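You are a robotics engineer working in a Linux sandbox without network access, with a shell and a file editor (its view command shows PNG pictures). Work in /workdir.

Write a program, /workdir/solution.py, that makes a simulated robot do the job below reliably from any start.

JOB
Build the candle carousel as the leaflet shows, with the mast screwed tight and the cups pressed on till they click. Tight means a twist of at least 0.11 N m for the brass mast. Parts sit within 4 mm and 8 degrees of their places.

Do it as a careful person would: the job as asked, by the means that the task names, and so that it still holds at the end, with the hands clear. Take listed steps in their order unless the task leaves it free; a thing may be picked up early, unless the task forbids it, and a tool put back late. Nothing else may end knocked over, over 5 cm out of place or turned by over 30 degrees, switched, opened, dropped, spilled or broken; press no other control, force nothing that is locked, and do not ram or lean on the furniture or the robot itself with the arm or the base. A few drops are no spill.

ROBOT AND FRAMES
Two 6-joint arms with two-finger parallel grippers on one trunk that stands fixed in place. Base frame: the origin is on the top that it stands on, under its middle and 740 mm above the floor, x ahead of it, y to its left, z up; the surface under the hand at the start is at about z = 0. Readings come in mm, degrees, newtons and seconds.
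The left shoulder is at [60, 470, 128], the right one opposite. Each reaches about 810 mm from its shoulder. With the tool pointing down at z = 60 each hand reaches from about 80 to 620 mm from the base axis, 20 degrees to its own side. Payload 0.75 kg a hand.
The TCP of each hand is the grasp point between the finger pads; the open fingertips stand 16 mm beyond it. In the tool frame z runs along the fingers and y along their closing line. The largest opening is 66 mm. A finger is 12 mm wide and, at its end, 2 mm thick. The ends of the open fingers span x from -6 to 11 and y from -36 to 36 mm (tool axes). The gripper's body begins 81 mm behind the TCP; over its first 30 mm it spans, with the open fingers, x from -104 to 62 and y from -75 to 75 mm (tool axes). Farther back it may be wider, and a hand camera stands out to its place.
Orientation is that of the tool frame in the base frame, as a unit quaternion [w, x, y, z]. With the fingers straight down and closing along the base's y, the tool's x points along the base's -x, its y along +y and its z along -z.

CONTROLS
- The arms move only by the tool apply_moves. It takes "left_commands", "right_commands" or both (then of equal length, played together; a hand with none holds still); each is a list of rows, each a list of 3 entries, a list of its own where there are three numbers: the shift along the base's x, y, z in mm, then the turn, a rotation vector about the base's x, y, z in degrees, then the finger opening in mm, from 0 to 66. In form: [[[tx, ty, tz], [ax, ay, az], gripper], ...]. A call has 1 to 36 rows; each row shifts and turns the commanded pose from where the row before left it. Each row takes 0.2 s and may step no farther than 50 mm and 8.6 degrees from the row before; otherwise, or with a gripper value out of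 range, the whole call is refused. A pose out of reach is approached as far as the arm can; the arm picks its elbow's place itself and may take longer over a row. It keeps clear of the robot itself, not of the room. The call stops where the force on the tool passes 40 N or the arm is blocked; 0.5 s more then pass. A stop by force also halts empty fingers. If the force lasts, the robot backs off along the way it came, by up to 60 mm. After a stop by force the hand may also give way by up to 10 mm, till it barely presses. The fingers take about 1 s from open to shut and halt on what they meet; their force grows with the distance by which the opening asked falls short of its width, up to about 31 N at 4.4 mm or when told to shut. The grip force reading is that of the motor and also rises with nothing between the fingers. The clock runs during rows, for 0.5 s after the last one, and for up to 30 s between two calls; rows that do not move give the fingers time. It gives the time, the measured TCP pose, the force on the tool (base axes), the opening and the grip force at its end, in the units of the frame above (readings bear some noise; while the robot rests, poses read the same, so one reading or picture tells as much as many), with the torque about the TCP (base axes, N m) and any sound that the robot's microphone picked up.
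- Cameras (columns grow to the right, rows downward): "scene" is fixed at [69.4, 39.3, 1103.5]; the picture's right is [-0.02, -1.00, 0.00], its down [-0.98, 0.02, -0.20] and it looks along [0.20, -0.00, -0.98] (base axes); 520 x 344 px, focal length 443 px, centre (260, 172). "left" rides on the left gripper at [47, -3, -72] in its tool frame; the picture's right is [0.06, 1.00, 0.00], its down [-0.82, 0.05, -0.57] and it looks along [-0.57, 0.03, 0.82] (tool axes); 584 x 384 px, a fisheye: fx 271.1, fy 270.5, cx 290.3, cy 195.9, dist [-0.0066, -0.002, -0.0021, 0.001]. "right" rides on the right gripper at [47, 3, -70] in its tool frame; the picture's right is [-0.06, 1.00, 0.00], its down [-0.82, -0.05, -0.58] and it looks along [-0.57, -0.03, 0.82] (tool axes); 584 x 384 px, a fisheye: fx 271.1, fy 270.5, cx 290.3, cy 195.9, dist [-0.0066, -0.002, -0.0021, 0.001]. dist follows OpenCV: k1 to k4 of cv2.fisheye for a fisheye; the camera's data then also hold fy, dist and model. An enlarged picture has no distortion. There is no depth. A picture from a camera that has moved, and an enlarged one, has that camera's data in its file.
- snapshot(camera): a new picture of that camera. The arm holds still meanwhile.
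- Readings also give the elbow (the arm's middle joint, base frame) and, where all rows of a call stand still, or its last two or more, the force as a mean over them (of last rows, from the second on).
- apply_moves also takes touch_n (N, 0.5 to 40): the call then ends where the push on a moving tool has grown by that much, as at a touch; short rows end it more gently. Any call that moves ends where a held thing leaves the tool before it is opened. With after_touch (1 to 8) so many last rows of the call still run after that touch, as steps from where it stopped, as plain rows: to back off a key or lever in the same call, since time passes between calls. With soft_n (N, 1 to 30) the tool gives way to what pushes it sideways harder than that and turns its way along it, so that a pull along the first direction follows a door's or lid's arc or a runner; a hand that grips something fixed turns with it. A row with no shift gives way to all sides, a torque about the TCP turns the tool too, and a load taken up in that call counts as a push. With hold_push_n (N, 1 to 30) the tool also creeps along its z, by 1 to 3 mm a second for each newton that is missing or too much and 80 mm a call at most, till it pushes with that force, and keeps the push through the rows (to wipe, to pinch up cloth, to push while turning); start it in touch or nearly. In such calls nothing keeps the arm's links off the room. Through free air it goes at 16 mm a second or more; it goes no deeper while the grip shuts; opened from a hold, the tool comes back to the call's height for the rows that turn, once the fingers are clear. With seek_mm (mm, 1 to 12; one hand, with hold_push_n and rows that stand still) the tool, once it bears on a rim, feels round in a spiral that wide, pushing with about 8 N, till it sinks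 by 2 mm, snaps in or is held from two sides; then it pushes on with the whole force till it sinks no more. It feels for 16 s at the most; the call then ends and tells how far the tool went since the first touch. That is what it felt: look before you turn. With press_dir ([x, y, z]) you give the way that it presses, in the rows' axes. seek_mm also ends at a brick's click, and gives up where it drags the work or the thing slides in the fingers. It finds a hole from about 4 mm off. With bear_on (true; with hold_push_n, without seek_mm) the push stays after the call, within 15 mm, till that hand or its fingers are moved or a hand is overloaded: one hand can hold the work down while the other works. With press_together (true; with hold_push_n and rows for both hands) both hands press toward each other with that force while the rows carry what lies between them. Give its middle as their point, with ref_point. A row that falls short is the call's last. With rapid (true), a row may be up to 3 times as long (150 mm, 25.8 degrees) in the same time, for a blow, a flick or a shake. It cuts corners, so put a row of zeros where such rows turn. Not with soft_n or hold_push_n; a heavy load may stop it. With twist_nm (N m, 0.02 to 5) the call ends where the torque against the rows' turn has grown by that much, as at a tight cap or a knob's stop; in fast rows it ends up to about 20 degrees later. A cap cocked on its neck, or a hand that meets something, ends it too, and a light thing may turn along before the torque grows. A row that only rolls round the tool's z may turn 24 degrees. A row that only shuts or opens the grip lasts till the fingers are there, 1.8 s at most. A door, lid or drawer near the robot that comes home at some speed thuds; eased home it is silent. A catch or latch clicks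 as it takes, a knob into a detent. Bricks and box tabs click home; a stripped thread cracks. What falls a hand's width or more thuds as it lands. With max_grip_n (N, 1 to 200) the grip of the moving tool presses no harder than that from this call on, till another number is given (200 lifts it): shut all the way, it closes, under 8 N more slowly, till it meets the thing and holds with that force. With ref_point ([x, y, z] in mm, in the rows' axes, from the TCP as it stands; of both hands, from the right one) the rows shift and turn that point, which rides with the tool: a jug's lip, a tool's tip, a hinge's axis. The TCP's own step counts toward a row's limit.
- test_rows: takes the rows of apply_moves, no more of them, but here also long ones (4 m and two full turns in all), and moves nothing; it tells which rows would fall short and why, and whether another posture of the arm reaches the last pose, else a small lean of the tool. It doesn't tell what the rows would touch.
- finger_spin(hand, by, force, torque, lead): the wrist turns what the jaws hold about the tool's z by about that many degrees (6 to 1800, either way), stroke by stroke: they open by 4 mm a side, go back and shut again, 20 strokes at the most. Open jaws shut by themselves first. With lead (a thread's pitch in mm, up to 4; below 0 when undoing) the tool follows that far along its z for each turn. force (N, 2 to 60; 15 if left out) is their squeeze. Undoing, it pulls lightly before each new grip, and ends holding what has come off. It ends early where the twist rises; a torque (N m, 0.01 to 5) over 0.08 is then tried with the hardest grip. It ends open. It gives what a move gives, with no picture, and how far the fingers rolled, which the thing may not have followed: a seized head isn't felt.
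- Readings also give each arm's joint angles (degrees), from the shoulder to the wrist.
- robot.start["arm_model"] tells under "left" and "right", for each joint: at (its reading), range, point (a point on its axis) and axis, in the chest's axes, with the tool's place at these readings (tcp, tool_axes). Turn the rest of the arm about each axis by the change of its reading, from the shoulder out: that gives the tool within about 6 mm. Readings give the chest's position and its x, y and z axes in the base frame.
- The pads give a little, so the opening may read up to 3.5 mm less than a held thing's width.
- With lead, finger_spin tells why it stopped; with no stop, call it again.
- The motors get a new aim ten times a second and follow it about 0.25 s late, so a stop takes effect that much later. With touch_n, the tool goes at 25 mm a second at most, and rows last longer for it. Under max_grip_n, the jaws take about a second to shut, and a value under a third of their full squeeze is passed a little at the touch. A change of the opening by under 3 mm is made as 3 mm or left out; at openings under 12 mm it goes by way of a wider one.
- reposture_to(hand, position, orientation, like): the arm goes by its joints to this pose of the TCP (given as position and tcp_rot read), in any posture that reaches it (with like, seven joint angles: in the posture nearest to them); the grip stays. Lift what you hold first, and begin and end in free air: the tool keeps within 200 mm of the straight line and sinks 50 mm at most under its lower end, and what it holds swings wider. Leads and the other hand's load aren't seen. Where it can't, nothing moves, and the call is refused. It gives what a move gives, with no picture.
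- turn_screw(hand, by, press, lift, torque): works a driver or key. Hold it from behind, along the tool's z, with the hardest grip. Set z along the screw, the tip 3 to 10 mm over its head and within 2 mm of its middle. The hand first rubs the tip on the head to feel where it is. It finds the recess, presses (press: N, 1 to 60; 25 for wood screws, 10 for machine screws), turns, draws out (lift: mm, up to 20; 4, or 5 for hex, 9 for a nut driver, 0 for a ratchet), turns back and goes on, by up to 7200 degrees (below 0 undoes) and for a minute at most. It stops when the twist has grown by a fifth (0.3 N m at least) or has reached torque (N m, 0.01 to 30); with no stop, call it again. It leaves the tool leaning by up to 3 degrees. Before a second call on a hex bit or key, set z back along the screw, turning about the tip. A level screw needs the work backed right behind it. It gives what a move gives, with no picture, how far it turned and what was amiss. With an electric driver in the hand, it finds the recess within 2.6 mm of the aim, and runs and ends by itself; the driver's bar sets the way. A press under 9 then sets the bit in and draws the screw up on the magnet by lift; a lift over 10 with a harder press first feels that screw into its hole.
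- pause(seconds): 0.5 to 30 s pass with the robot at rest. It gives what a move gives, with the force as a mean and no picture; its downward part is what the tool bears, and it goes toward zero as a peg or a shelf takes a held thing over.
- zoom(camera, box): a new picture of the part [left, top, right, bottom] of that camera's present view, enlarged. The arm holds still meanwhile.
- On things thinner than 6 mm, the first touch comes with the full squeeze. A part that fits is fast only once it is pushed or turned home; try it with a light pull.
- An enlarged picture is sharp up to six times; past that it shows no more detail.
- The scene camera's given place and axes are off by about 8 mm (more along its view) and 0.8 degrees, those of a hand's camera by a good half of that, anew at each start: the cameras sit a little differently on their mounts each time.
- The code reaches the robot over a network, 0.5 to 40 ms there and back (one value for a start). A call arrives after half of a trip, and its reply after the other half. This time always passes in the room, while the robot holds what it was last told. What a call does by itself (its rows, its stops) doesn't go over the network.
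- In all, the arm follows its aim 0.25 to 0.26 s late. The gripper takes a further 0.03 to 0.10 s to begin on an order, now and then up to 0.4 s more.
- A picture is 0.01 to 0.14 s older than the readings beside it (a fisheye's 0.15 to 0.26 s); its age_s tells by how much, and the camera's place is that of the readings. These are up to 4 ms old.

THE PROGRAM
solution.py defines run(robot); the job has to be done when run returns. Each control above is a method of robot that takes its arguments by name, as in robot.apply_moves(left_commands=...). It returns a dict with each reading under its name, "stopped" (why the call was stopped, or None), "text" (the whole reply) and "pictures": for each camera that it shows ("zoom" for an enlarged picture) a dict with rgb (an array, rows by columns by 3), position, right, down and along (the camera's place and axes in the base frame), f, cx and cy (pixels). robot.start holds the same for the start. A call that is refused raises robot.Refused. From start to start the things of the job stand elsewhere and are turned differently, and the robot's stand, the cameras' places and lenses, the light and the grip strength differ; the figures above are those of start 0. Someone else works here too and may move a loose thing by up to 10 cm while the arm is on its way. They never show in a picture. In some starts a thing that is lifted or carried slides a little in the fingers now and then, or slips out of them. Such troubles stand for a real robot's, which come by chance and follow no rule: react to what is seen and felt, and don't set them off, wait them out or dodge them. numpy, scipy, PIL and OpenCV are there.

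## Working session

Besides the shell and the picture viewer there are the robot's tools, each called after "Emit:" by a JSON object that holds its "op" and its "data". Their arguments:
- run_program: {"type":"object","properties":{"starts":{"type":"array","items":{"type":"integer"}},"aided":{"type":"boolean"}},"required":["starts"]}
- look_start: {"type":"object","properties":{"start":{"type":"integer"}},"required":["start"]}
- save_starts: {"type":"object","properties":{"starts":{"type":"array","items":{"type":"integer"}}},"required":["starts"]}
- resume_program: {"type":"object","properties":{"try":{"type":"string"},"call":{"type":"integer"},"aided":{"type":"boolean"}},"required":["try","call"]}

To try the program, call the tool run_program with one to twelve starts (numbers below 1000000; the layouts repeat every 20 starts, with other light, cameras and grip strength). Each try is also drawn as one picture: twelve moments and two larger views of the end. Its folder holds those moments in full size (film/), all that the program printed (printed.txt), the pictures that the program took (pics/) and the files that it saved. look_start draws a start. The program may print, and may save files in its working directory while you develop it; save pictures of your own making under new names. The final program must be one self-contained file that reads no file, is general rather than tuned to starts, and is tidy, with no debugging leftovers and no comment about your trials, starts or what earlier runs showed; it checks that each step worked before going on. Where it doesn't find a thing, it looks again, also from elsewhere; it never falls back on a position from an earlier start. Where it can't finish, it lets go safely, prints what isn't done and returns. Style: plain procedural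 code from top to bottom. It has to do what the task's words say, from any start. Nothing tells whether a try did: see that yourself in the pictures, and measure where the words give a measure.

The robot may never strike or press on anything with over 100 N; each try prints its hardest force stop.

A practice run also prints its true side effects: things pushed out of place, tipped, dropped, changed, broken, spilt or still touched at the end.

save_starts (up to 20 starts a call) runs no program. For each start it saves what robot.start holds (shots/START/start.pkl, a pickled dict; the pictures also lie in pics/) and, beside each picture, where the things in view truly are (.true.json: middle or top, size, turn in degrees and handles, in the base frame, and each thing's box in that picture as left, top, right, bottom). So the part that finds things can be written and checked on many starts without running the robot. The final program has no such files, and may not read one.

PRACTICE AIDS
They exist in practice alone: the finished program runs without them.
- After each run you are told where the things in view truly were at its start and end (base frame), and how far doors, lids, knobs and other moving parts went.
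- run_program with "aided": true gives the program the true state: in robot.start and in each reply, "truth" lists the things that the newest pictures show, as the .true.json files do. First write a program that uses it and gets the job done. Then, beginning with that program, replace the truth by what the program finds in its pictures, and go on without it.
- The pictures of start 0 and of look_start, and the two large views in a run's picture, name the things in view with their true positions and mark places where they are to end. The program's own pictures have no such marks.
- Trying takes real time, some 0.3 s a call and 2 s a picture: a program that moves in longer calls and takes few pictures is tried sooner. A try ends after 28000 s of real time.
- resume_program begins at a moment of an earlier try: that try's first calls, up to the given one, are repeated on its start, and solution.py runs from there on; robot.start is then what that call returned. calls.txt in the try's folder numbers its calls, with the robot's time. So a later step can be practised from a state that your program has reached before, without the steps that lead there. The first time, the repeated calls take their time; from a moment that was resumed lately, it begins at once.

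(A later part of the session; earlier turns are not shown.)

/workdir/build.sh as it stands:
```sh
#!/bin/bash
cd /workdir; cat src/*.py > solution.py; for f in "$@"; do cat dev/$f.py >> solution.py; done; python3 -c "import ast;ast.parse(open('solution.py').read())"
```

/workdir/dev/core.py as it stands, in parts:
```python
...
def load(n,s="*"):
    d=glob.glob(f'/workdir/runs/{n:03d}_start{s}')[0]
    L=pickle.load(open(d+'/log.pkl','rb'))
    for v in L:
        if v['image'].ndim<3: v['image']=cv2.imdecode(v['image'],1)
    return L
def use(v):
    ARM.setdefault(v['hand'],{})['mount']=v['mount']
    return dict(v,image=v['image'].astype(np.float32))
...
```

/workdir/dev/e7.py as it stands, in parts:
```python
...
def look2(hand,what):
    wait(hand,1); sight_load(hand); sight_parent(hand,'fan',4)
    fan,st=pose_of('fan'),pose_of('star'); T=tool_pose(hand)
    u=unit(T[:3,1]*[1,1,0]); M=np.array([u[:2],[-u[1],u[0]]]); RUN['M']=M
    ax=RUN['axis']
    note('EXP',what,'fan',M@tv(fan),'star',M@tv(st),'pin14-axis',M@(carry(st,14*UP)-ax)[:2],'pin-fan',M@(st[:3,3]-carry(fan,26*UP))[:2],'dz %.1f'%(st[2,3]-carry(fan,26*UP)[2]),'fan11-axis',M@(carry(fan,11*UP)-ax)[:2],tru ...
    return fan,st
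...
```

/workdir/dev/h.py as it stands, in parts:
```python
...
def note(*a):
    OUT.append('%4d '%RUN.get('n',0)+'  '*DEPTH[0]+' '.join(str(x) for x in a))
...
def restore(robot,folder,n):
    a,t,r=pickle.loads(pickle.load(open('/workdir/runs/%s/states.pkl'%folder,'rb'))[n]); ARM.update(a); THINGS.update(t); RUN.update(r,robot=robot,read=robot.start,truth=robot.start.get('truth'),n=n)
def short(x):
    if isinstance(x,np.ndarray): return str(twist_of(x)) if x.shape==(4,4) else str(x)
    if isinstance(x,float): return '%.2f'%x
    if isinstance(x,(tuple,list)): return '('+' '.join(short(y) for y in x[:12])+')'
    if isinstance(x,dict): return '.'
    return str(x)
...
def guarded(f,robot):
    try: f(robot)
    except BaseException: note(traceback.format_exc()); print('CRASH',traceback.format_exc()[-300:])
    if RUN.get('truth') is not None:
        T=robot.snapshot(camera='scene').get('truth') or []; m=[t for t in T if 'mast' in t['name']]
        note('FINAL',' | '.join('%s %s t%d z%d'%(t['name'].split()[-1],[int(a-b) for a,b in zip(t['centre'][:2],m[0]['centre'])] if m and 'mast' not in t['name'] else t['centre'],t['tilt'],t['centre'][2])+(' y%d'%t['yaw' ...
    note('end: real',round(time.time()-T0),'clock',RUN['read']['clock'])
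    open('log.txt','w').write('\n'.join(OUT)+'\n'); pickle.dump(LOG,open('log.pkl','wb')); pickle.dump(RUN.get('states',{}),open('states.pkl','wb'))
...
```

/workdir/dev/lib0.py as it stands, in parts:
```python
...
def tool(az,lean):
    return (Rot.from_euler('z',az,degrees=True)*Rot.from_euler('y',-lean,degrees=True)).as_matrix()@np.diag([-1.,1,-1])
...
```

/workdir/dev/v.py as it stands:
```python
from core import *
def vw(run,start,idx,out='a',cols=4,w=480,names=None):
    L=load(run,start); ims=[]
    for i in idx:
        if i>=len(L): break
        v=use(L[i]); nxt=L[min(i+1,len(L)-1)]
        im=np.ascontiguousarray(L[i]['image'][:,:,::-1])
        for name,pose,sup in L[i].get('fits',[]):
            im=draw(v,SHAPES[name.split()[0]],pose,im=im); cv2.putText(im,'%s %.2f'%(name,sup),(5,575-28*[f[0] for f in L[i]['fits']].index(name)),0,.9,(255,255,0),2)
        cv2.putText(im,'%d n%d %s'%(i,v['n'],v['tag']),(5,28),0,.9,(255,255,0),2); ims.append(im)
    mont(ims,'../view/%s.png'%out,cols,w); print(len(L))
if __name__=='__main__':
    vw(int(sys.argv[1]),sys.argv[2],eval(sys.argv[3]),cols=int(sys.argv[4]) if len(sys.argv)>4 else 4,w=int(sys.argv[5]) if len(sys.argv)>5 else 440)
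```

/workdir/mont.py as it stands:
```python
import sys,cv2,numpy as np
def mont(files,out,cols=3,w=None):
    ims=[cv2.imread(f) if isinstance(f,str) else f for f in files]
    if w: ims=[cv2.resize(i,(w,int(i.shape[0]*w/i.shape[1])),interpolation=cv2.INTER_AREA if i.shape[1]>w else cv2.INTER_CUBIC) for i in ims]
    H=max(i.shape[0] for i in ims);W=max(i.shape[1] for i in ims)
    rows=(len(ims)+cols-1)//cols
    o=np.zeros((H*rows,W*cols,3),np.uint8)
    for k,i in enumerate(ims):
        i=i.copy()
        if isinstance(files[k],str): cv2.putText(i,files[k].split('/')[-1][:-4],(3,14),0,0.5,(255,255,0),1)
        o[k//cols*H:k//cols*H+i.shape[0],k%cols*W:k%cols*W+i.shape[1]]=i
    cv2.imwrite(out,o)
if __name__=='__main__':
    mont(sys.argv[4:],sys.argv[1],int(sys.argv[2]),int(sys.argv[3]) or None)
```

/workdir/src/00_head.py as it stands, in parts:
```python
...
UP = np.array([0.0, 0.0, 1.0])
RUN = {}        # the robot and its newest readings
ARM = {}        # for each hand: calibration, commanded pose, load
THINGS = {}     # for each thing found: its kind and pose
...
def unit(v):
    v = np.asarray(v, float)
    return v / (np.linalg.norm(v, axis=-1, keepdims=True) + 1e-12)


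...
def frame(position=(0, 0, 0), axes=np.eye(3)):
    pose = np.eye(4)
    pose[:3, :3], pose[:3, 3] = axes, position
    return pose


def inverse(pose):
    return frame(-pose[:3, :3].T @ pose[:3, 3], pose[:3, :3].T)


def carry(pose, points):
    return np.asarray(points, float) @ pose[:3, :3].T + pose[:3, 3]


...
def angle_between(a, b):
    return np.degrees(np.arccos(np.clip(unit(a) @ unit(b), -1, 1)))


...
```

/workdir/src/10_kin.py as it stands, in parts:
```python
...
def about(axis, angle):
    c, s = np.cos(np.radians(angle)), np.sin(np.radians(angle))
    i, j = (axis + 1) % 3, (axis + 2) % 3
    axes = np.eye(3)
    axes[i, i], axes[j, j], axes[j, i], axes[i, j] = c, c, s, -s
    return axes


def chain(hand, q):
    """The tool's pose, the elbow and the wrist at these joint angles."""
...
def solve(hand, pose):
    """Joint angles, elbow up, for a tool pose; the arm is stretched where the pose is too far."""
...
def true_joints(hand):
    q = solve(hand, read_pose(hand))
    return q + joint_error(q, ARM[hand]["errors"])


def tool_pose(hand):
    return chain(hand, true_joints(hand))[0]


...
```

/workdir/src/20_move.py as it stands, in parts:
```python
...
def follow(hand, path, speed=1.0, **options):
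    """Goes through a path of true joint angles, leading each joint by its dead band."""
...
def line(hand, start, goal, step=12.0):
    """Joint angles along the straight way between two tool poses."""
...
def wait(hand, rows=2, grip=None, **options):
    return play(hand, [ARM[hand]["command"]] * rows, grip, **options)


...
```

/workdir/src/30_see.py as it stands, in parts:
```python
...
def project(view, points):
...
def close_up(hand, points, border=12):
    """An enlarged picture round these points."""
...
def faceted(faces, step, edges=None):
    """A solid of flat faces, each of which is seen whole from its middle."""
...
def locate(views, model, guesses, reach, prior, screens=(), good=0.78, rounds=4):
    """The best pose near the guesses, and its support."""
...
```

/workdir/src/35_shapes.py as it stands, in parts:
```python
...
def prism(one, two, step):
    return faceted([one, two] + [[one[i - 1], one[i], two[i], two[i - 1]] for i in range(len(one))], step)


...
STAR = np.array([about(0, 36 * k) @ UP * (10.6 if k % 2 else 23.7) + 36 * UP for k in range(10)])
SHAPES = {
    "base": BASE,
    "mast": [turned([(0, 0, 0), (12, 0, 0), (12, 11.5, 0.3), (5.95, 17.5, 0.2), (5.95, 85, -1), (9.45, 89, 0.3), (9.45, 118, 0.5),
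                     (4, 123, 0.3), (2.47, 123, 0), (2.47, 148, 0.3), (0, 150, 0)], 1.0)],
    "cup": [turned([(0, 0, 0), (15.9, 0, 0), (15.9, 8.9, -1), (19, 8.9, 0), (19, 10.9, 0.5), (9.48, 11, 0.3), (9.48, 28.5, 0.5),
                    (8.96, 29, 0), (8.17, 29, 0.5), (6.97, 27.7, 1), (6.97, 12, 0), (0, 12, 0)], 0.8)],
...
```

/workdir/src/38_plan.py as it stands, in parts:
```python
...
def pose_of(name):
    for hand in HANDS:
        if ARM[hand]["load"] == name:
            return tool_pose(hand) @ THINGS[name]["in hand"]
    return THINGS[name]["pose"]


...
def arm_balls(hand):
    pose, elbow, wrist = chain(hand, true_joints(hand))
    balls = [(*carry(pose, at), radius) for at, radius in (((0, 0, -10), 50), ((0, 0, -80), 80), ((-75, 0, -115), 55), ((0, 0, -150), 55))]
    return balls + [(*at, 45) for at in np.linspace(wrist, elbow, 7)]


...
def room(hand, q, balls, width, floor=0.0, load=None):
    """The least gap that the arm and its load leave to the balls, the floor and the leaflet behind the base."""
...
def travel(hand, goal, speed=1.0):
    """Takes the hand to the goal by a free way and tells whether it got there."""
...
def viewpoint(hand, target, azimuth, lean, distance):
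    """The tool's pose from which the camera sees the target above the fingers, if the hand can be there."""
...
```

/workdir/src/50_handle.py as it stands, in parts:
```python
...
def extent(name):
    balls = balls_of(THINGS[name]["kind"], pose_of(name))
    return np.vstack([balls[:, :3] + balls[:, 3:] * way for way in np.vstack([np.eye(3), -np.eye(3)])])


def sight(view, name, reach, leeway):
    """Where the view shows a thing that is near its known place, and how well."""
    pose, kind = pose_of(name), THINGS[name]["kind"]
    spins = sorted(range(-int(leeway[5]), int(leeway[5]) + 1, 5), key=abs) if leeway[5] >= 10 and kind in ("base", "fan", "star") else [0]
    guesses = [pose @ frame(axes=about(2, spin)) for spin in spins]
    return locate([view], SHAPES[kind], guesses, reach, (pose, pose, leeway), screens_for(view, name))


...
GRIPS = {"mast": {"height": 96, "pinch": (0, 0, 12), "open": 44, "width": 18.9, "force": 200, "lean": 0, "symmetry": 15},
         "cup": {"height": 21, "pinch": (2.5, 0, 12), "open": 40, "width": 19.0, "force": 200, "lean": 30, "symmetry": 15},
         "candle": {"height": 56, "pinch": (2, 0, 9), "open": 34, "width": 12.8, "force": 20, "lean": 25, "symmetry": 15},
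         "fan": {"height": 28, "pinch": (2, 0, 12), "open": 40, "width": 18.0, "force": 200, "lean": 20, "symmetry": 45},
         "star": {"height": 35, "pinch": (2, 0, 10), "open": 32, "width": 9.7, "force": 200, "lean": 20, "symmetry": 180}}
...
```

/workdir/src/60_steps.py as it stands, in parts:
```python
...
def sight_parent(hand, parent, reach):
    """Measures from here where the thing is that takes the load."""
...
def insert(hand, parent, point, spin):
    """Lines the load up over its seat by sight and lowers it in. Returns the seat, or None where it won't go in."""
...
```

```bash
cd /workdir; grep -n "> insert" runs/031_start6/log.txt | head -4; for s in 2 4 5 6 8 10 11 14; do grep -E "EXP in" runs/031_start$s/log.txt | head -1| sed 's/  */ /g; s/\[ /[/g; s/EXP //; s/pin14-axis/p14/; s/fan11-axis/f11/' | cut -c1-150; done
grep -E "> pick \(.*star" runs/031_start*/log.txt | awk '{print $1,$5,$7,$8}' | sort | uniq -c | head -40
cd dev; python3 v.py 031 6 "(58,59,60,61)" 2 500 2>&1 | tail -3; grep -nE "sight(_load)? #(5[89]|6[0-9]) " ../runs/031_start6/log.txt | cut -c1-120
```

```text
55:  90   > insert (left base [ 0.   0.  14.4] 0)
120: 200   > insert (left mast [  0.   0. 128.] 0)
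149: 243 > insert (left fan [ 0.  0. 26.] 0)
193: 316 > insert (right fan [ 0.  0. 26.] 0)
 243 in fan [-4.2 1.9] star [0.1 0.2] p14 [-1.7 0.4] pin-fan [-1.1 -0.1] dz 7.1 f11 [0.5 -0.1] 5 t5 z145 1 t0 z185
 246 in fan [-0.1 0.1] star [0.1 1.4] p14 [-0.4 0.3] pin-fan [-0.2 -0.4] dz 6.6 f11 [-0.2 0.3] 0 t0 z151 0 t1 z184
 249 in fan [-0.3 2.8] star [-0.4 -0.4] p14 [0.4 1.1] pin-fan [0.8 0.4] dz 6.9 f11 [-0.2 0.1] 6 t3 z147 0 t1 z184
 259 in fan [-1.1 0.2] star [-0.3 0.6] p14 [-0.8 -0.4] pin-fan [-0.6 -0.4] dz 7.4 f11 [0.2 -0.2] 1 t1 z150 1 t2 z183
 243 in fan [0.5 -0.5] star [-0.6 -0.8] p14 [0.9 -0.7] pin-fan [0.7 -0.4] dz 7.8 f11 [0.2 0. ] 2 t1 z150 3 t1 z184
 270 in fan [-0.2 -0.1] star [0.2 0.4] p14 [-0.3 -0.4] pin-fan [-0.4 -0.5] dz 8.0 f11 [0.1 0.1] 5 t0 z151 6 t1 z186
 252 in fan [-0.5 0.8] star [0.2 -0.9] p14 [-0.6 0.5] pin-fan [-0.4 0.7] dz 9.2 f11 [-0.1 -0.2] 7 t1 z150 3 t1 z185
 252 in fan [-3. -1.7] star [0.2 -0.6] p14 [-2.1 -0.8] pin-fan [-1.2 -0.4] dz 8.6 f11 [-0.2 0.1] 9 t3 z146 0 t1 z185
      5 runs/031_start10/log.txt: (left 20 -90)
      4 runs/031_start10/log.txt: (left 30 -90)
      1 runs/031_start11/log.txt: (left 20 -90)
      7 runs/031_start11/log.txt: (left 30 -90)
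      1 runs/031_start11/log.txt: (left 40 -90)
      5 runs/031_start14/log.txt: (left 20 -90)
      4 runs/031_start14/log.txt: (left 30 -90)
      1 runs/031_start2/log.txt: (left 10 -90)
      5 runs/031_start2/log.txt: (left 20 -90)
      2 runs/031_start2/log.txt: (left 30 -90)
      1 runs/031_start2/log.txt: (left 40 -90)
      8 runs/031_start4/log.txt: (left 20 -90)
      1 runs/031_start4/log.txt: (left 30 -90)
      1 runs/031_start5/log.txt: (left 10 -90)
      8 runs/031_start5/log.txt: (left 20 -90)
      1 runs/031_start6/log.txt: (left 20 -90)
      2 runs/031_start6/log.txt: (left 30 -90)
      2 runs/031_start6/log.txt: (left 40 -90)
      3 runs/031_start6/log.txt: (right 30 90)
      1 runs/031_start6/log.txt: (right 40 90)
      4 runs/031_start8/log.txt: (left 20 -90)
      5 runs/031_start8/log.txt: (left 30 -90)
244
144: 238       sight #58 star 0.69 d[-0.3 -0.1 -0.4] tilt 0.3 at [262.3 251.5  14.1]  [265, 250, 43] y-90 t0 z13
145: 241       sight_load #59 0.68 d[-0.1  0.6 -1.7] turn 2.1 tilt 2.2 open 8.8  [264, 250, 43] y-90 t2 z13
146: 243       sight_load #60 0.69 d[ 0.2 -1.4  0.3] turn 1.4 tilt 3.1 open 8.8  [265, 252, 87] y-90 t2 z57
150: 246     sight_load #61 0.75 d[ 0.2 -0.5  1.3] turn 0.1 tilt 0.5 open 8.8  [353, 7, 244] y-90 t3 z213
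151: 247     sight #62 fan 0.80 d[ 0.2 -0.4 -0.4] tilt 0.2 at [351.5  10.1 151.9]  [354, 9, 171] y-91 t0 z151
152: 250     sight_load #63 0.72 d[ 0.  -0.1 -0.1] turn 0.1 tilt 0.4 open 8.8  [355, 7, 228] y-90 t2 z197
153: 251     sight #64 fan 0.80 d[-0.   0.   0.3] tilt 0.1 at [351.4  10.1 152.2]  [354, 9, 171] y-91 t0 z151
156: 256     sight_load #65 0.72 d[0.1 0.  0. ] turn 0.0 tilt 0.1 open 8.8  [354, 9, 214] y-91 t2 z183
159: 258   sight_load #66 0.74 d[-0.1 -0.   0.5] turn 0.7 tilt 0.6 open 8.8  [353, 9, 214] y-91 t2 z183
160: 259   sight #67 fan 0.82 d[ 0.4 -0.3  0.2] tilt 1.1 at [351.9   9.9 152.3]  [354, 9, 171] y-91 t1 z150
162: 262   sight_load #68 0.74 d[ 0.   0.  -0.5] turn 0.6 tilt 0.2 open 8.8  [353, 9, 214] y-91 t2 z183
163: 263   sight #69 fan 0.82 d[ 0.8  0.3 -0.1] tilt 3.5 at [352.7  10.2 152.3]  [354, 9, 171] y-91 t3 z147
```

View /workdir/view/a.png

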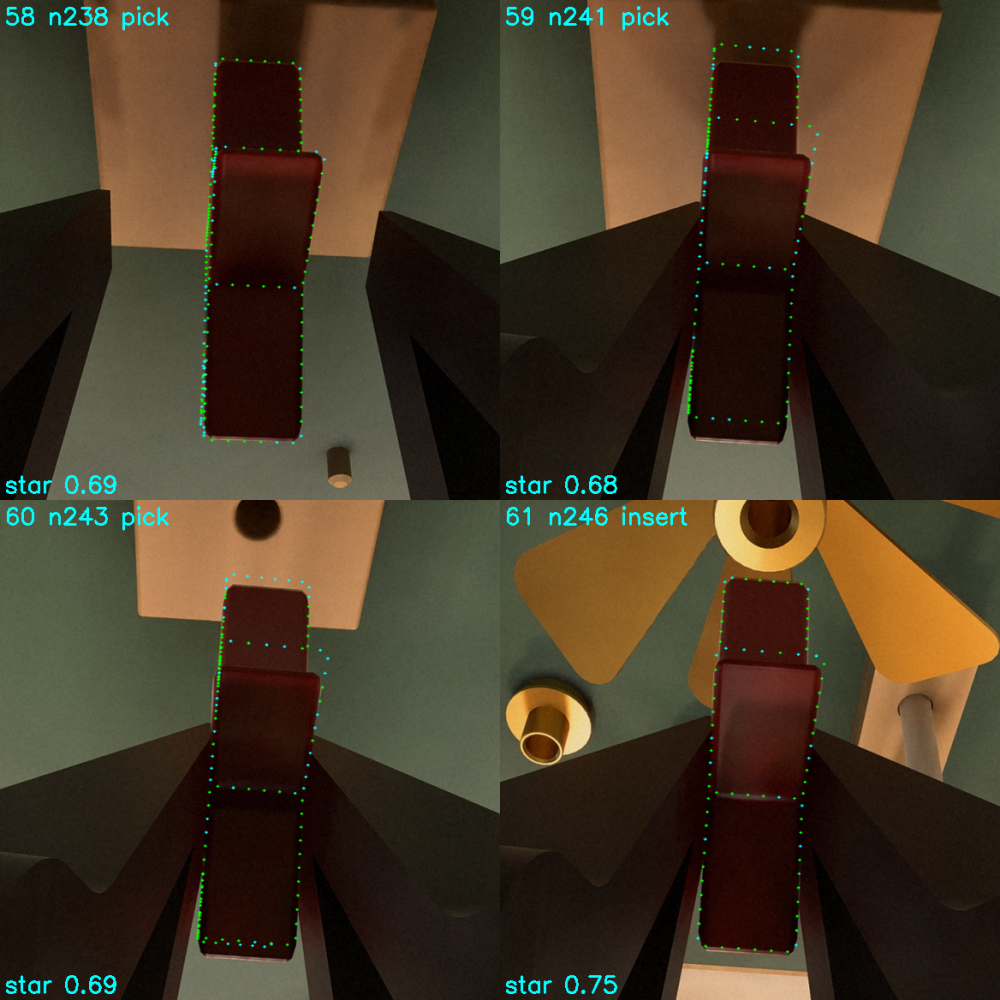

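```bash
cd /workdir; cat > dev/e8.py <<'E'

def exp(robot):
    restore(robot,'031_start6',243); hand='left'
    seat=insert(hand,'fan',26*UP,0)
    # face-on by the other hand
    tgt=carry(seat,22*UP); u=tool_pose(hand)[:3,1]; best=None
    for lean in (60,70,50,40):
      for az in range(-180,180,10):
        for d in (200,240):
            p=viewpoint('right',tgt,az,lean,d)
            if p is not None and room('right',solve('right',p),np.array(arm_balls('left')),66)>10:
                sc=abs(unit(tgt-carry(p,ARM['right']['mount'][:3,3]))@u)
                if best is None or sc>best[0]: best=(sc,p,az,lean,d)
    note('EXP view',best and (best[0],best[2:]))
    if best and travel('right',best[1]):
        wait('right',1)
        v=close_up('right',np.vstack([extent('star'),carry(pose_of('fan'),[(0,0,20)])])); note('EXP',short(sight(v,'star',8,[5,5,5,4,4,4])))
        v=close_up('right',extent('fan')); note('EXP',short(sight(v,'fan',8,[5,5,5,4,4,4])))
        v=close_up('right',extent('mast'))
    pin=carry(THINGS['star']['in hand'],3*UP)
    def st():
        wait(hand,1); sight_parent(hand,'fan',4); f=pose_of('fan')
        return true_joints(hand),carry(tool_pose(hand),pin),carry(f,11*UP),np.degrees(f[:2,2])
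    np.set_printoptions(precision=2)
    a=st()
    for d in [(0.5,0),(0.5,0),(0.5,0),(-0.5,0),(-0.5,0),(-1,0),(-0.5,0),(1,0),(0,0.5),(0,0.5),(0,0.5),(0,-0.5),(0,-1),(0,-0.5),(0,-0.5),(0,1),(0.7,0.7),(-0.7,-0.7),(-0.7,0.7),(0.7,-0.7)]:
        q=true_joints(hand)
        J=np.array([(carry(chain(hand,q+0.01*np.eye(6)[i])[0],pin)-carry(chain(hand,q)[0],pin))[:2]/0.01 for i in (3,4)]).T
        dq=np.zeros(6); dq[3:5]=np.linalg.solve(J,d)
        follow(hand,[q+dq]); b=st()
        note('EXP want',d,'dq',dq[3:5],'got',b[0]-a[0],'pin',b[1]-a[1],'f11',(b[2]-a[2])[:2],'tilt',b[3]); a=b
def run(robot):
    RUN['truth']=robot.start.get('truth'); guarded(exp,robot)
E
./build.sh h e8
```

```text
(no output)
```

Emit:
{"op": "resume_program", "data": {"try": "031_start6", "call": 243, "aided": true}}

```text
start 6: the program ran to its end; ended at 389 s after 87 calls; force stops 0; side effects: carousel star is still touched; picture: runs/032_start6/film.png
truly, at the start (base frame, mm): chime candle middle [425.0, -140.0, 53.0], turned -90.0 degrees; chime candle middle [425.0, -190.0, 53.0], turned -90.0 degrees; chime candle middle [425.0, -240.0, 53.0], turned -90.0 degrees; brass fan wheel middle [410.0, 292.0, 29.0], turned -76.0 degrees; red star middle [265.0, 250.0, 43.0], turned -90.0 degrees; brass mast middle [295.0, 145.0, 84.0], turned -90.0 degrees; brass candle cup middle [433.0, 131.0, 24.0], turned -127.0 degrees; brass candle cup middle [340.0, -193.0, 24.0], turned 28.0 degrees; brass candle cup middle [267.0, -175.0, 24.0], turned 135.0 degrees; red iron base middle [355.0, 10.0, 21.0], turned -90.0 degrees; green work board middle [445.0, 10.0, 18.0], turned -90.0 degrees; leaflet middle [599.0, 10.0, 142.0], turned -90.0 degrees
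truly, at the end (base frame, mm): chime candle middle [425.0, -140.0, 53.0], turned -90.0 degrees; chime candle middle [425.0, -190.0, 53.0], turned -90.0 degrees; chime candle middle [425.0, -240.0, 53.0], turned -90.0 degrees; brass fan wheel middle [354.0, 10.0, 171.0], turned -91.0 degrees; red star middle [353.0, 11.0, 220.0], turned -91.0 degrees; brass mast middle [354.0, 10.0, 98.0], turned -103.0 degrees; brass candle cup middle [433.0, 131.0, 24.0], turned -127.0 degrees; brass candle cup middle [340.0, -193.0, 24.0], turned 28.0 degrees; brass candle cup middle [267.0, -175.0, 24.0], turned 135.0 degrees; red iron base middle [354.0, 10.0, 21.0], turned -91.0 degrees; green work board middle [445.0, 10.0, 18.0], turned -90.0 degrees; leaflet middle [599.0, 10.0, 142.0], turned -90.0 degrees
```

```bash
cd /workdir; grep -E "EXP|Trace|Error" runs/032_start6/log.txt | sed 's/  */ /g; s/\[ /[/g; s/EXP //' | cut -c1-170; grep -E "sight" runs/032_start6/log.txt | head -10 | cut -c1-120; cd dev; python3 v.py 032 6 "(5,6,7,8)" 2 560 | tail -1
```

```text
 261 view (np.float64(0.9393953867765148), (20, 70, 240))
 265 ([351. 10.7 188. 0.2 -0.5 0.4] 0.61)
 266 ([350.3 10.3 151.4 0.2 0.1 -1.1] 0.78)
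 272 want (0.5, 0) dq [0.1 -0.07] got [0.03 0.1 -0.23 -0.05 0.26 0.14] pin [-0.04 0.26 0.2 ] f11 [-0.09 0.34] tilt [-0.26 -0.13]
 275 want (0.5, 0) dq [0.1 -0.07] got [-0.02 -0.1 -0.43 0.27 0.32 -0.11] pin [0.68 0.68 3.03] f11 [0.22 -0.25] tilt [-0.13 0.02]
 278 want (0.5, 0) dq [0.1 -0.07] got [0.02 -0.05 -0.13 -0.01 0.07 0.07] pin [0.17 0.02 1.2 ] f11 [-0.16 0.19] tilt [-0. 0.01]
 281 want (-0.5, 0) dq [-0.1 0.07] got [0. 0.05 -0.13 0. 0.07 -0.02] pin [0.1 -0.1 0.2] f11 [0.07 -0.1 ] tilt [-0.01 0.05]
 284 want (-0.5, 0) dq [-0.1 0.07] got [-0. -0.05 0.13 -0. -0.07 0.02] pin [-0.1 0.1 -0.2] f11 [-0.01 0.01] tilt [-0.04 0.01]
 287 want (-1, 0) dq [-0.19 0.14] got [-0.01 0.05 0.05 -0.35 0.08 -0.11] pin [-1.52 -0.54 -0.54] f11 [-0.07 0.03] tilt [-0.03 -0.06]
 290 want (-0.5, 0) dq [-0.1 0.07] got [-0.01 -0.01 -0. 0. 0.01 -0.01] pin [-0.1 -0. 0.1] f11 [0.01 -0.04] tilt [-0.01 -0.06]
 293 want (1, 0) dq [0.19 -0.14] got [-0.06 -0.05 0.03 0.37 -0.05 -0.02] pin [0.86 0.52 0.05] f11 [0.26 0.01] tilt [-0.17 0.04]
 296 want (0, 0.5) dq [0.07 0.1 ] got [0.01 -0.02 0.01 -0. 0.01 0. ] pin [0. 0.1 0.1] f11 [-0.04 0.06] tilt [-0.19 0.03]
 299 want (0, 0.5) dq [0.07 0.1 ] got [0.03 -0.01 -0.25 -0.08 0.73 -0.02] pin [-1.4 1.77 1. ] f11 [-0.29 0.13] tilt [-0.05 0.06]
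 302 want (0, 0.5) dq [0.07 0.1 ] got [0.01 0.02 -0.06 -0. 0.04 -0. ] pin [0.1 -0. 0.1] f11 [0.03 -0. ] tilt [-0.03 0.01]
 305 want (0, -0.5) dq [-0.07 -0.1 ] got [0. 0.02 -0.04 -0.19 -0.36 0.11] pin [0.34 -1.73 0.47] f11 [0.07 -0.15] tilt [-0.06 -0.1 ]
 308 want (0, -1) dq [-0.15 -0.2 ] got [0. 0.04 -0.07 -0. 0.03 -0.01] pin [0.1 -0.1 -0. ] f11 [-0.01 0.03] tilt [-0.06 -0.13]
 311 want (0, -0.5) dq [-0.07 -0.1 ] got [0.04 -0.05 0.13 -0.12 -0.1 -0.03] pin [-0.08 -0.07 -0.12] f11 [-0.15 -0.11] tilt [0.04 0. ]
 314 want (0, -0.5) dq [-0.07 -0.1 ] got [0.01 -0. 0.28 -0.2 -0.52 0.11] pin [0.26 -1.45 -1.03] f11 [0.12 0.01] tilt [-0.01 -0.06]
 317 want (0, 1) dq [0.15 0.2 ] got [-0.04 -0.12 0.19 0.57 0.01 0. ] pin [1.14 1.71 -0.43] f11 [0.12 -0.07] tilt [-0.08 0.1 ]
 320 want (0.7, 0.7) dq [0.24 0.04] got [0.01 0.15 -0.28 -0.02 0.27 0.04] pin [-0.05 0.07 0.1 ] f11 [-0.04 0.09] tilt [-0.06 -0.08]
 323 want (-0.7, -0.7) dq [-0.24 -0.04] got [-0. -0.04 0.07 0. -0.03 0.01] pin [-0.1 0.1 0. ] f11 [0.01 0.03] tilt [-0.04 -0.06]
 326 want (-0.7, 0.7) dq [-0.03 0.24] got [0.01 -0.14 0.79 -0.03 -0.42 -0.01] pin [-0.46 0.65 -3. ] f11 [0.39 -0.01] tilt [-2.01 2.21]
 329 want (0.7, -0.7) dq [0.03 -0.24] got [0.01 0.1 -0.26 -0.24 0.23 -0.06] pin [-0.79 -0.46 0.57] f11 [-0.28 0.03] tilt [-1.92 2.22]
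 246     sight_load #0 0.74 d[ 0.2 -0.1  0.6] turn 2.0 tilt 2.2 open 8.8  [354, 7, 243] y-90 t2 z212
 247     sight #1 fan 0.81 d[ 0.1 -0.2 -0.2] tilt 0.2 at [351.4  10.2 152. ]  [354, 9, 171] y-91 t0 z151
 250     sight_load #2 0.71 d[ 0.  -0.1 -0.1] turn 0.1 tilt 0.2 open 8.8  [354, 7, 229] y-90 t0 z199
 251     sight #3 fan 0.81 d[ 0.1 -0.   0.1] tilt 0.1 at [351.5  10.2 152.1]  [354, 9, 171] y-91 t0 z151
 261     sight_load #4 0.68 d[-0.1  0.2  0.2] turn 0.2 tilt 0.5 open 8.8  [354, 9, 216] y-91 t1 z186
 265   sight #5 star 0.61 d[ 0.3  0.8 -0.3] tilt 0.6 at [351.   10.7 188. ]  [354, 10, 218] y-91 t1 z188
 266   sight #6 fan 0.78 d[-1.2  0.1 -0.8] tilt 0.2 at [350.3  10.3 151.4]  [354, 9, 171] y-91 t0 z151
 269   sight #8 fan 0.85 d[-0.24 -0.23  0.04] tilt 0.3 at [351.29   9.98 152.17]  [354, 9, 171] y-91 t0 z151
 272   sight #9 fan 0.83 d[-0.11  0.38 -0.13] tilt 0.3 at [351.19  10.36 152.05]  [354, 9, 171] y-91 t0 z151
 275   sight #10 fan 0.82 d[ 0.19 -0.28  0.41] tilt 0.1 at [351.38  10.07 152.46]  [354, 9, 171] y-91 t0 z151
29
```

View /workdir/view/a.png

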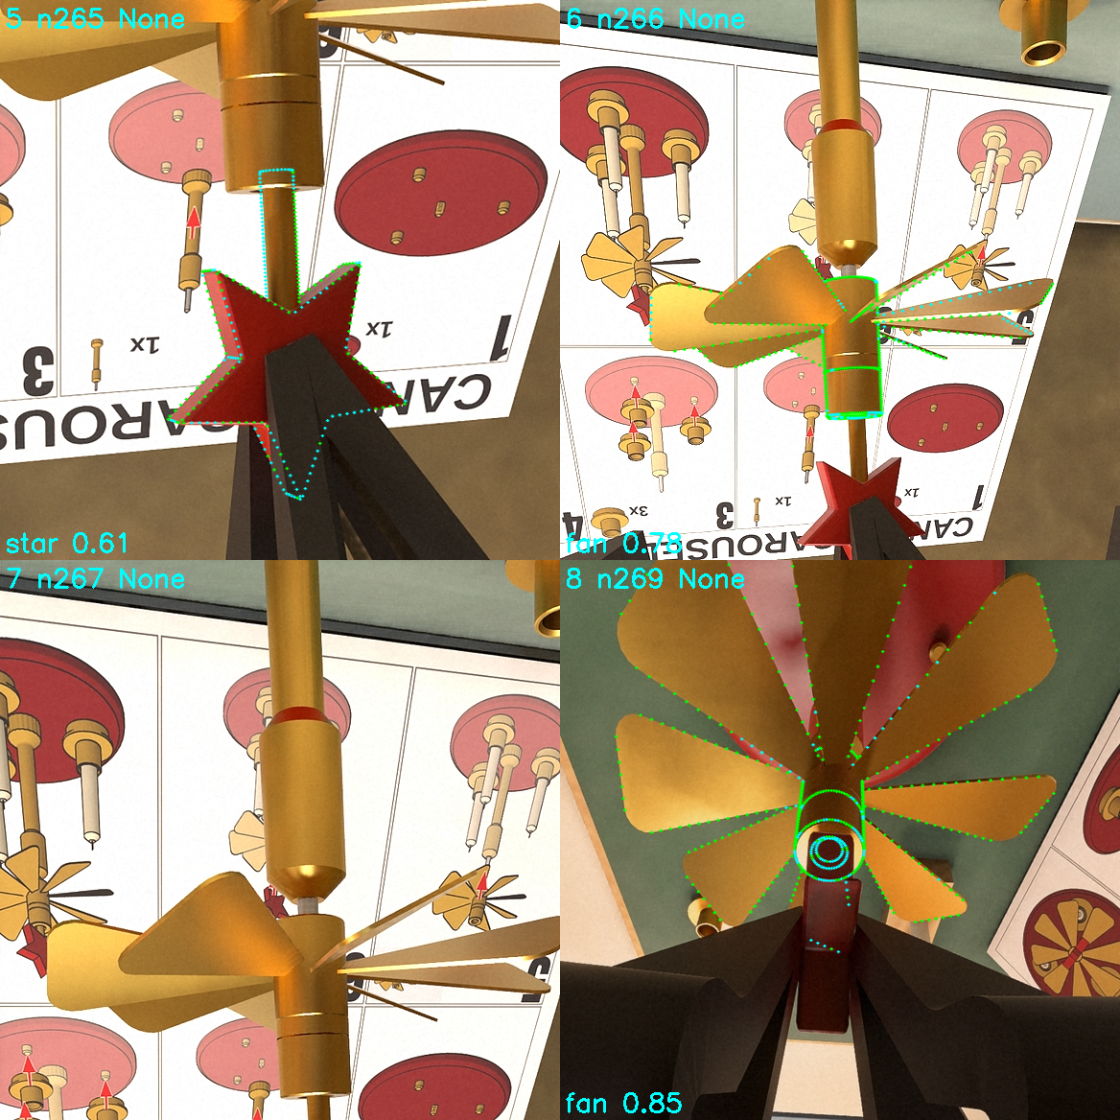

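```bash
cd /workdir; cat dev/v.py; cat dev/core.py; cat > /tmp/a.py <<'E'
import sys; sys.path.insert(0,'/workdir/dev')
from core import *
import pickle
L=pickle.load(open('/workdir/runs/032_start6/log.pkl','rb'))
e=L[5]; im=cv2.imdecode(e['image'],1); print(im.shape)
v=dict(e,image=im.astype(np.float32)); pose=e['fits'][0][1]
# rectify onto the star's mid plane and near face
out=[]
for x in (0,-4.85):
    ys,zs=np.meshgrid(np.arange(-28,28,0.08),np.arange(62,-4,-0.08))
    P=np.dstack([np.full(ys.shape,x),ys,zs]); px=project(v,carry(pose,P)).astype(np.float32)
    r=cv2.remap(im,px,None,cv2.INTER_CUBIC)[...,::-1].copy()
    f=lambda y,z:(int((y+28)/0.08),int((62-z)/0.08))
    for p in STAR: cv2.circle(r,f(p[1],p[2]),2,(0,255,0),-1)
    for y in (-3,-2,2,3): cv2.line(r,f(y,8),f(y,12),(255,255,0),1)
    out.append(r)
print(carry(inverse(pose),v['pose'][:3,3]))
cv2.imwrite('/workdir/view/a.png',np.hstack(out))
E
python3 /tmp/a.py
```

```text
from core import *
def vw(run,start,idx,out='a',cols=4,w=480,names=None):
    L=load(run,start); ims=[]
    for i in idx:
        if i>=len(L): break
        v=use(L[i]); nxt=L[min(i+1,len(L)-1)]
        im=np.ascontiguousarray(L[i]['image'][:,:,::-1])
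        for name,pose,sup in L[i].get('fits',[]):
            im=draw(v,SHAPES[name.split()[0]],pose,im=im); cv2.putText(im,'%s %.2f'%(name,sup),(5,575-28*[f[0] for f in L[i]['fits']].index(name)),0,.9,(255,255,0),2)
        cv2.putText(im,'%d n%d %s'%(i,v['n'],v['tag']),(5,28),0,.9,(255,255,0),2); ims.append(im)
    mont(ims,'../view/%s.png'%out,cols,w); print(len(L))
if __name__=='__main__':
    vw(int(sys.argv[1]),sys.argv[2],eval(sys.argv[3]),cols=int(sys.argv[4]) if len(sys.argv)>4 else 4,w=int(sys.argv[5]) if len(sys.argv)>5 else 440)
import glob,pickle,sys
sys.path.insert(0,'/workdir')
from mont import mont
exec(''.join(open(f).read() for f in sorted(glob.glob('/workdir/src/*.py'))))
np.set_printoptions(suppress=True,precision=2,linewidth=200)
def load(n,s="*"):
    d=glob.glob(f'/workdir/runs/{n:03d}_start{s}')[0]
    L=pickle.load(open(d+'/log.pkl','rb'))
    for v in L:
        if v['image'].ndim<3: v['image']=cv2.imdecode(v['image'],1)
    return L
def use(v):
    ARM.setdefault(v['hand'],{})['mount']=v['mount']
    return dict(v,image=v['image'].astype(np.float32))
def draw(v,model,pose,screens=(),scale=1.0,im=None,color=None):
    if im is None: im=cv2.resize(np.ascontiguousarray(v['image'][:,:,::-1]).astype(np.uint8),None,fx=scale,fy=scale,interpolation=cv2.INTER_CUBIC)
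    p,t,w=outline(v,model,pose,screens)
    if len(p):
        px,n=pixel_normals(v,pose,p,t); off,st=nearest_edges(v,px,n,1.5)
        for u,o,s in zip(px,off,st): cv2.circle(im,tuple(np.round(((u+.5)*scale-.5)*8).astype(int)),8,color or ((0,255,0) if abs(o)<0.9 and s>0.02 else (255,255,0)),-1,cv2.LINE_AA,3)
    return im
def raw(v,model,pose):
    eye=carry(inverse(pose),v['pose'][:3,3])
    parts=[turned_outline(s,eye,1.0) if 'profile' in s else (s['points'],s['tangents'],np.ones(len(s['points']))) for s in model]
    return eye,[np.concatenate(c) for c in zip(*parts)]
def fitshape(views,shape,par,free,pose,spreads=(10,8,6,4,3,2,2,1.5,1.5),own=None,leeway=(0.6,0.6,0.6,0.3,0.3,0.3),common=(5,5,5,0.01,0.01,0.01),screens=lambda v:[]):
    par=dict(par); own=own or [pose.copy() for v in views]; n=len(views); k=len(free)
    for sp in spreads:
        H=np.zeros((k+6*n+6,)*2); g=np.zeros(k+6*n+6); model=shape(par); tot=[]
        for i,(v,P) in enumerate(zip(views,own)):
            v=use(v)
            eye,(p,t,w)=raw(v,model,P)
            keep=in_picture(v,project(v,carry(P,p)))&~hides(model,p,eye)
            for s,pl in screens(v): keep&=~hides(s,carry(inverse(pl)@P,p),carry(inverse(pl),v['pose'][:3,3]))
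            px,nn=pixel_normals(v,P,p[keep],t[keep]); off,st=nearest_edges(v,px,nn,sp); J=np.zeros((len(px),len(g)))
            for j,f in enumerate(free):
                for e in (1e-3,-1e-3,1e-5):
                    p2=raw(v,shape({**par,f:par[f]+e}),P)[1][0]
                    if len(p2)==len(p): J[:,j]=((project(v,carry(P,p2[keep]))-px)*nn).sum(1)/e; break
            for j in range(6): J[:,k+6*i+j]=((project(v,carry(P@twist(np.eye(6)[j]*.01),p[keep]))-px)*nn).sum(1)/.01
            ww=w[keep]*np.minimum(st/.04,1)/(1+(off/(0.7*sp))**2)**2
            H+=J.T@(ww[:,None]*J); g+=J.T@(ww*off); tot.append(np.mean((abs(off)<.9)&(st>.02)))
            d=twist_of(inverse(pose)@P); A=np.zeros((6,len(g))); A[:,k+6*i:k+6*i+6]=np.eye(6); A[:,-6:]=-np.eye(6); S=9/np.square(leeway)
            H+=A.T@(S[:,None]*A); g-=A.T@(S*d)
        H[range(k),range(k)]+=sp**2*2; H[range(-6,0),range(-6,0)]+=9/np.square(common)
        x=np.linalg.solve(H,g)
        for j,f in enumerate(free): par[f]+=x[j]
        own=[P@twist(x[k+6*i:k+6*i+6]) for i,P in enumerate(own)]; pose=pose@twist(x[-6:])
    print({a:round(float(b),2) for a,b in par.items()}); print('pose',twist_of(pose),'sup',np.round(tot,2))
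    for P in own: print('   ',twist_of(inverse(pose)@P))
    return par,pose,own,[draw(use(v),shape(par),P,screens(use(v))) for v,P in zip(views,own)]
(584, 584, 3)
[-227.94  -76.65   21.37]
```

View /workdir/view/a.png

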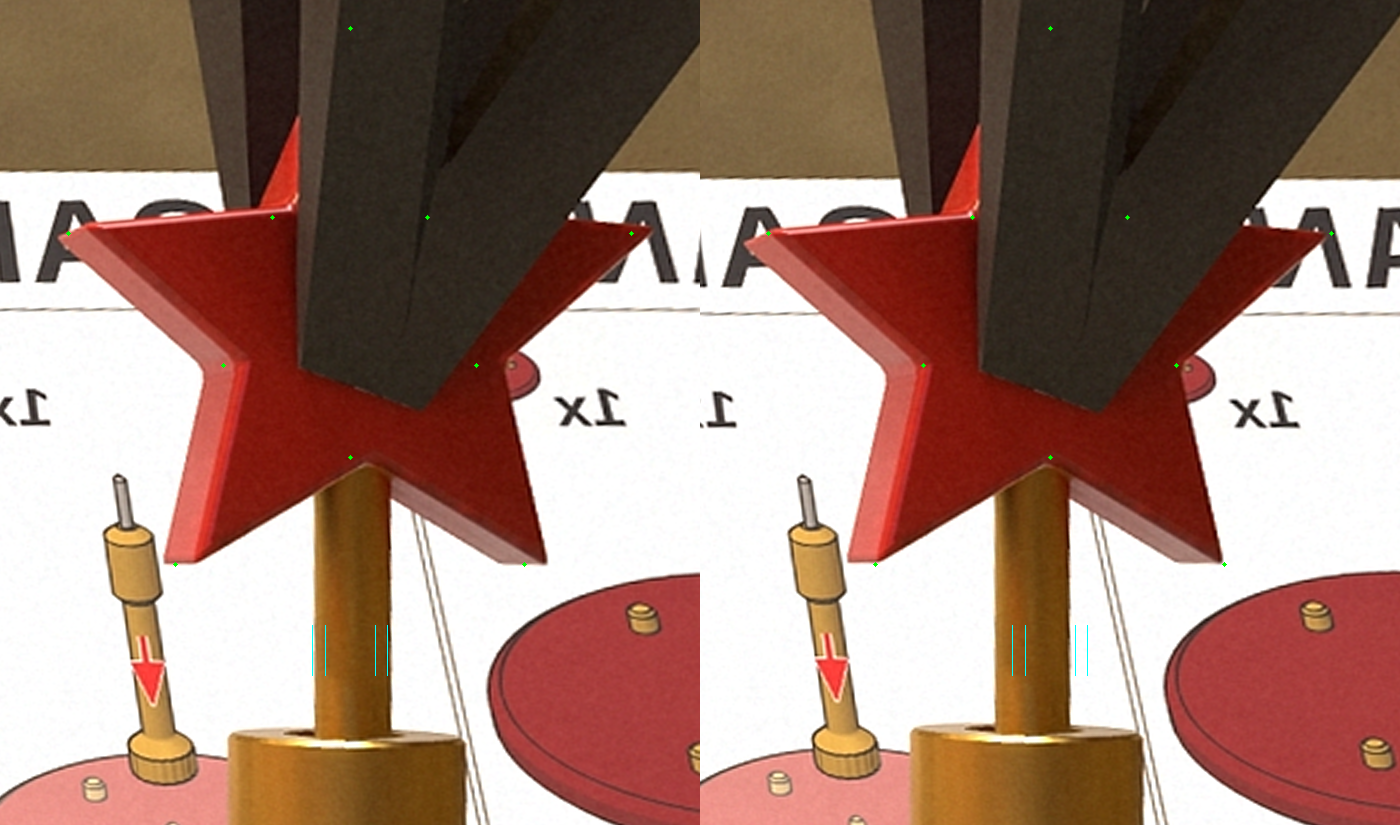

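```bash
cd /workdir; cat > dev/st.py <<'E'
from core import *
import time
def star(long,tip,valley,R=23.7,r=10.6,half=4.85):
    S=np.array([about(0, 36 * k) @ UP * (r if k % 2 else R) + 36 * UP for k in range(10)])
    a,b=S+[half,0,0],S-[half,0,0]
    m=prism(a,b,long)
    faces=[a,b]
    one=faceted(faces,long); t=faceted(faces,tip,[(a[k],b[k]) for k in range(0,10,2)]); va=faceted(faces,valley,[(a[k],b[k]) for k in range(1,10,2)])
    m['points']=np.vstack([one['points'],t['points'],va['points']]); m['tangents']=np.vstack([one['tangents'],t['tangents'],va['tangents']])
    return [m,SHAPES['star'][1]]
models={'old':SHAPES['star'],'a':star(2.5,0.45,1.5),'b':star(2.5,0.45,3,24,10.9),'c':star(3,0.3,3,23.7,10.9)}
res={k:[] for k in models}
for s in sys.argv[1:]:
    L=load(31,s); groups=[]; last=None
    for i,e in enumerate(L):
        if e['load']=='star' and e.get('fits') and e['fits'][0][0]=='star':
            if last is None: groups.append([])
            groups[-1].append(i); last=i
        elif e['load']!='star': last=None
    for g in groups[:5]:
        g=g[1:7]
        for k,model in models.items():
            out=[]
            for i in g:
                e=L[i]; v=use(e); tool=e['tool']; was=tool@L[g[0]-1]['things']['star']['in hand']; pivot=tool@frame(GRIPS['star']['pinch'])
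                p,sup=locate([v],model,[was],6,(pivot,was,[3,1,3,1,5,3]))
                h=inverse(tool)@p; tr=[t for t in e['truth'] if 'star' in t['name']]
                out.append([*h[:3,3],np.degrees(np.arctan2(h[0,2],-h[2,2])),sup,angle_between(p[:3,2],UP)-(tr[0]['tilt'] if tr else 0)])
            out=np.array(out); res[k].append([*out[:,:4].std(0),out[:,4].mean(),np.sqrt(np.mean(out[:,5]**2))])
for k in res: print(k,np.sqrt(np.mean(np.square(res[k]),0)),np.median(res[k],0))
E
cd dev; time python3 st.py 6 14 2 10
```

```text
old [0.65 0.09 0.49 1.07 0.67 1.15] [0.45 0.08 0.4  0.92 0.67 1.13]
a [0.45 0.12 0.67 0.96 0.71 1.17] [0.25 0.09 0.29 0.5  0.71 0.86]
b [0.38 0.13 0.85 0.69 0.71 0.85] [0.21 0.09 0.53 0.51 0.72 0.77]
c [0.28 0.11 0.41 0.69 0.76 0.86] [0.19 0.08 0.3  0.49 0.76 0.75]
real	3m26.523s
user	3m25.844s
sys	0m0.542s
```

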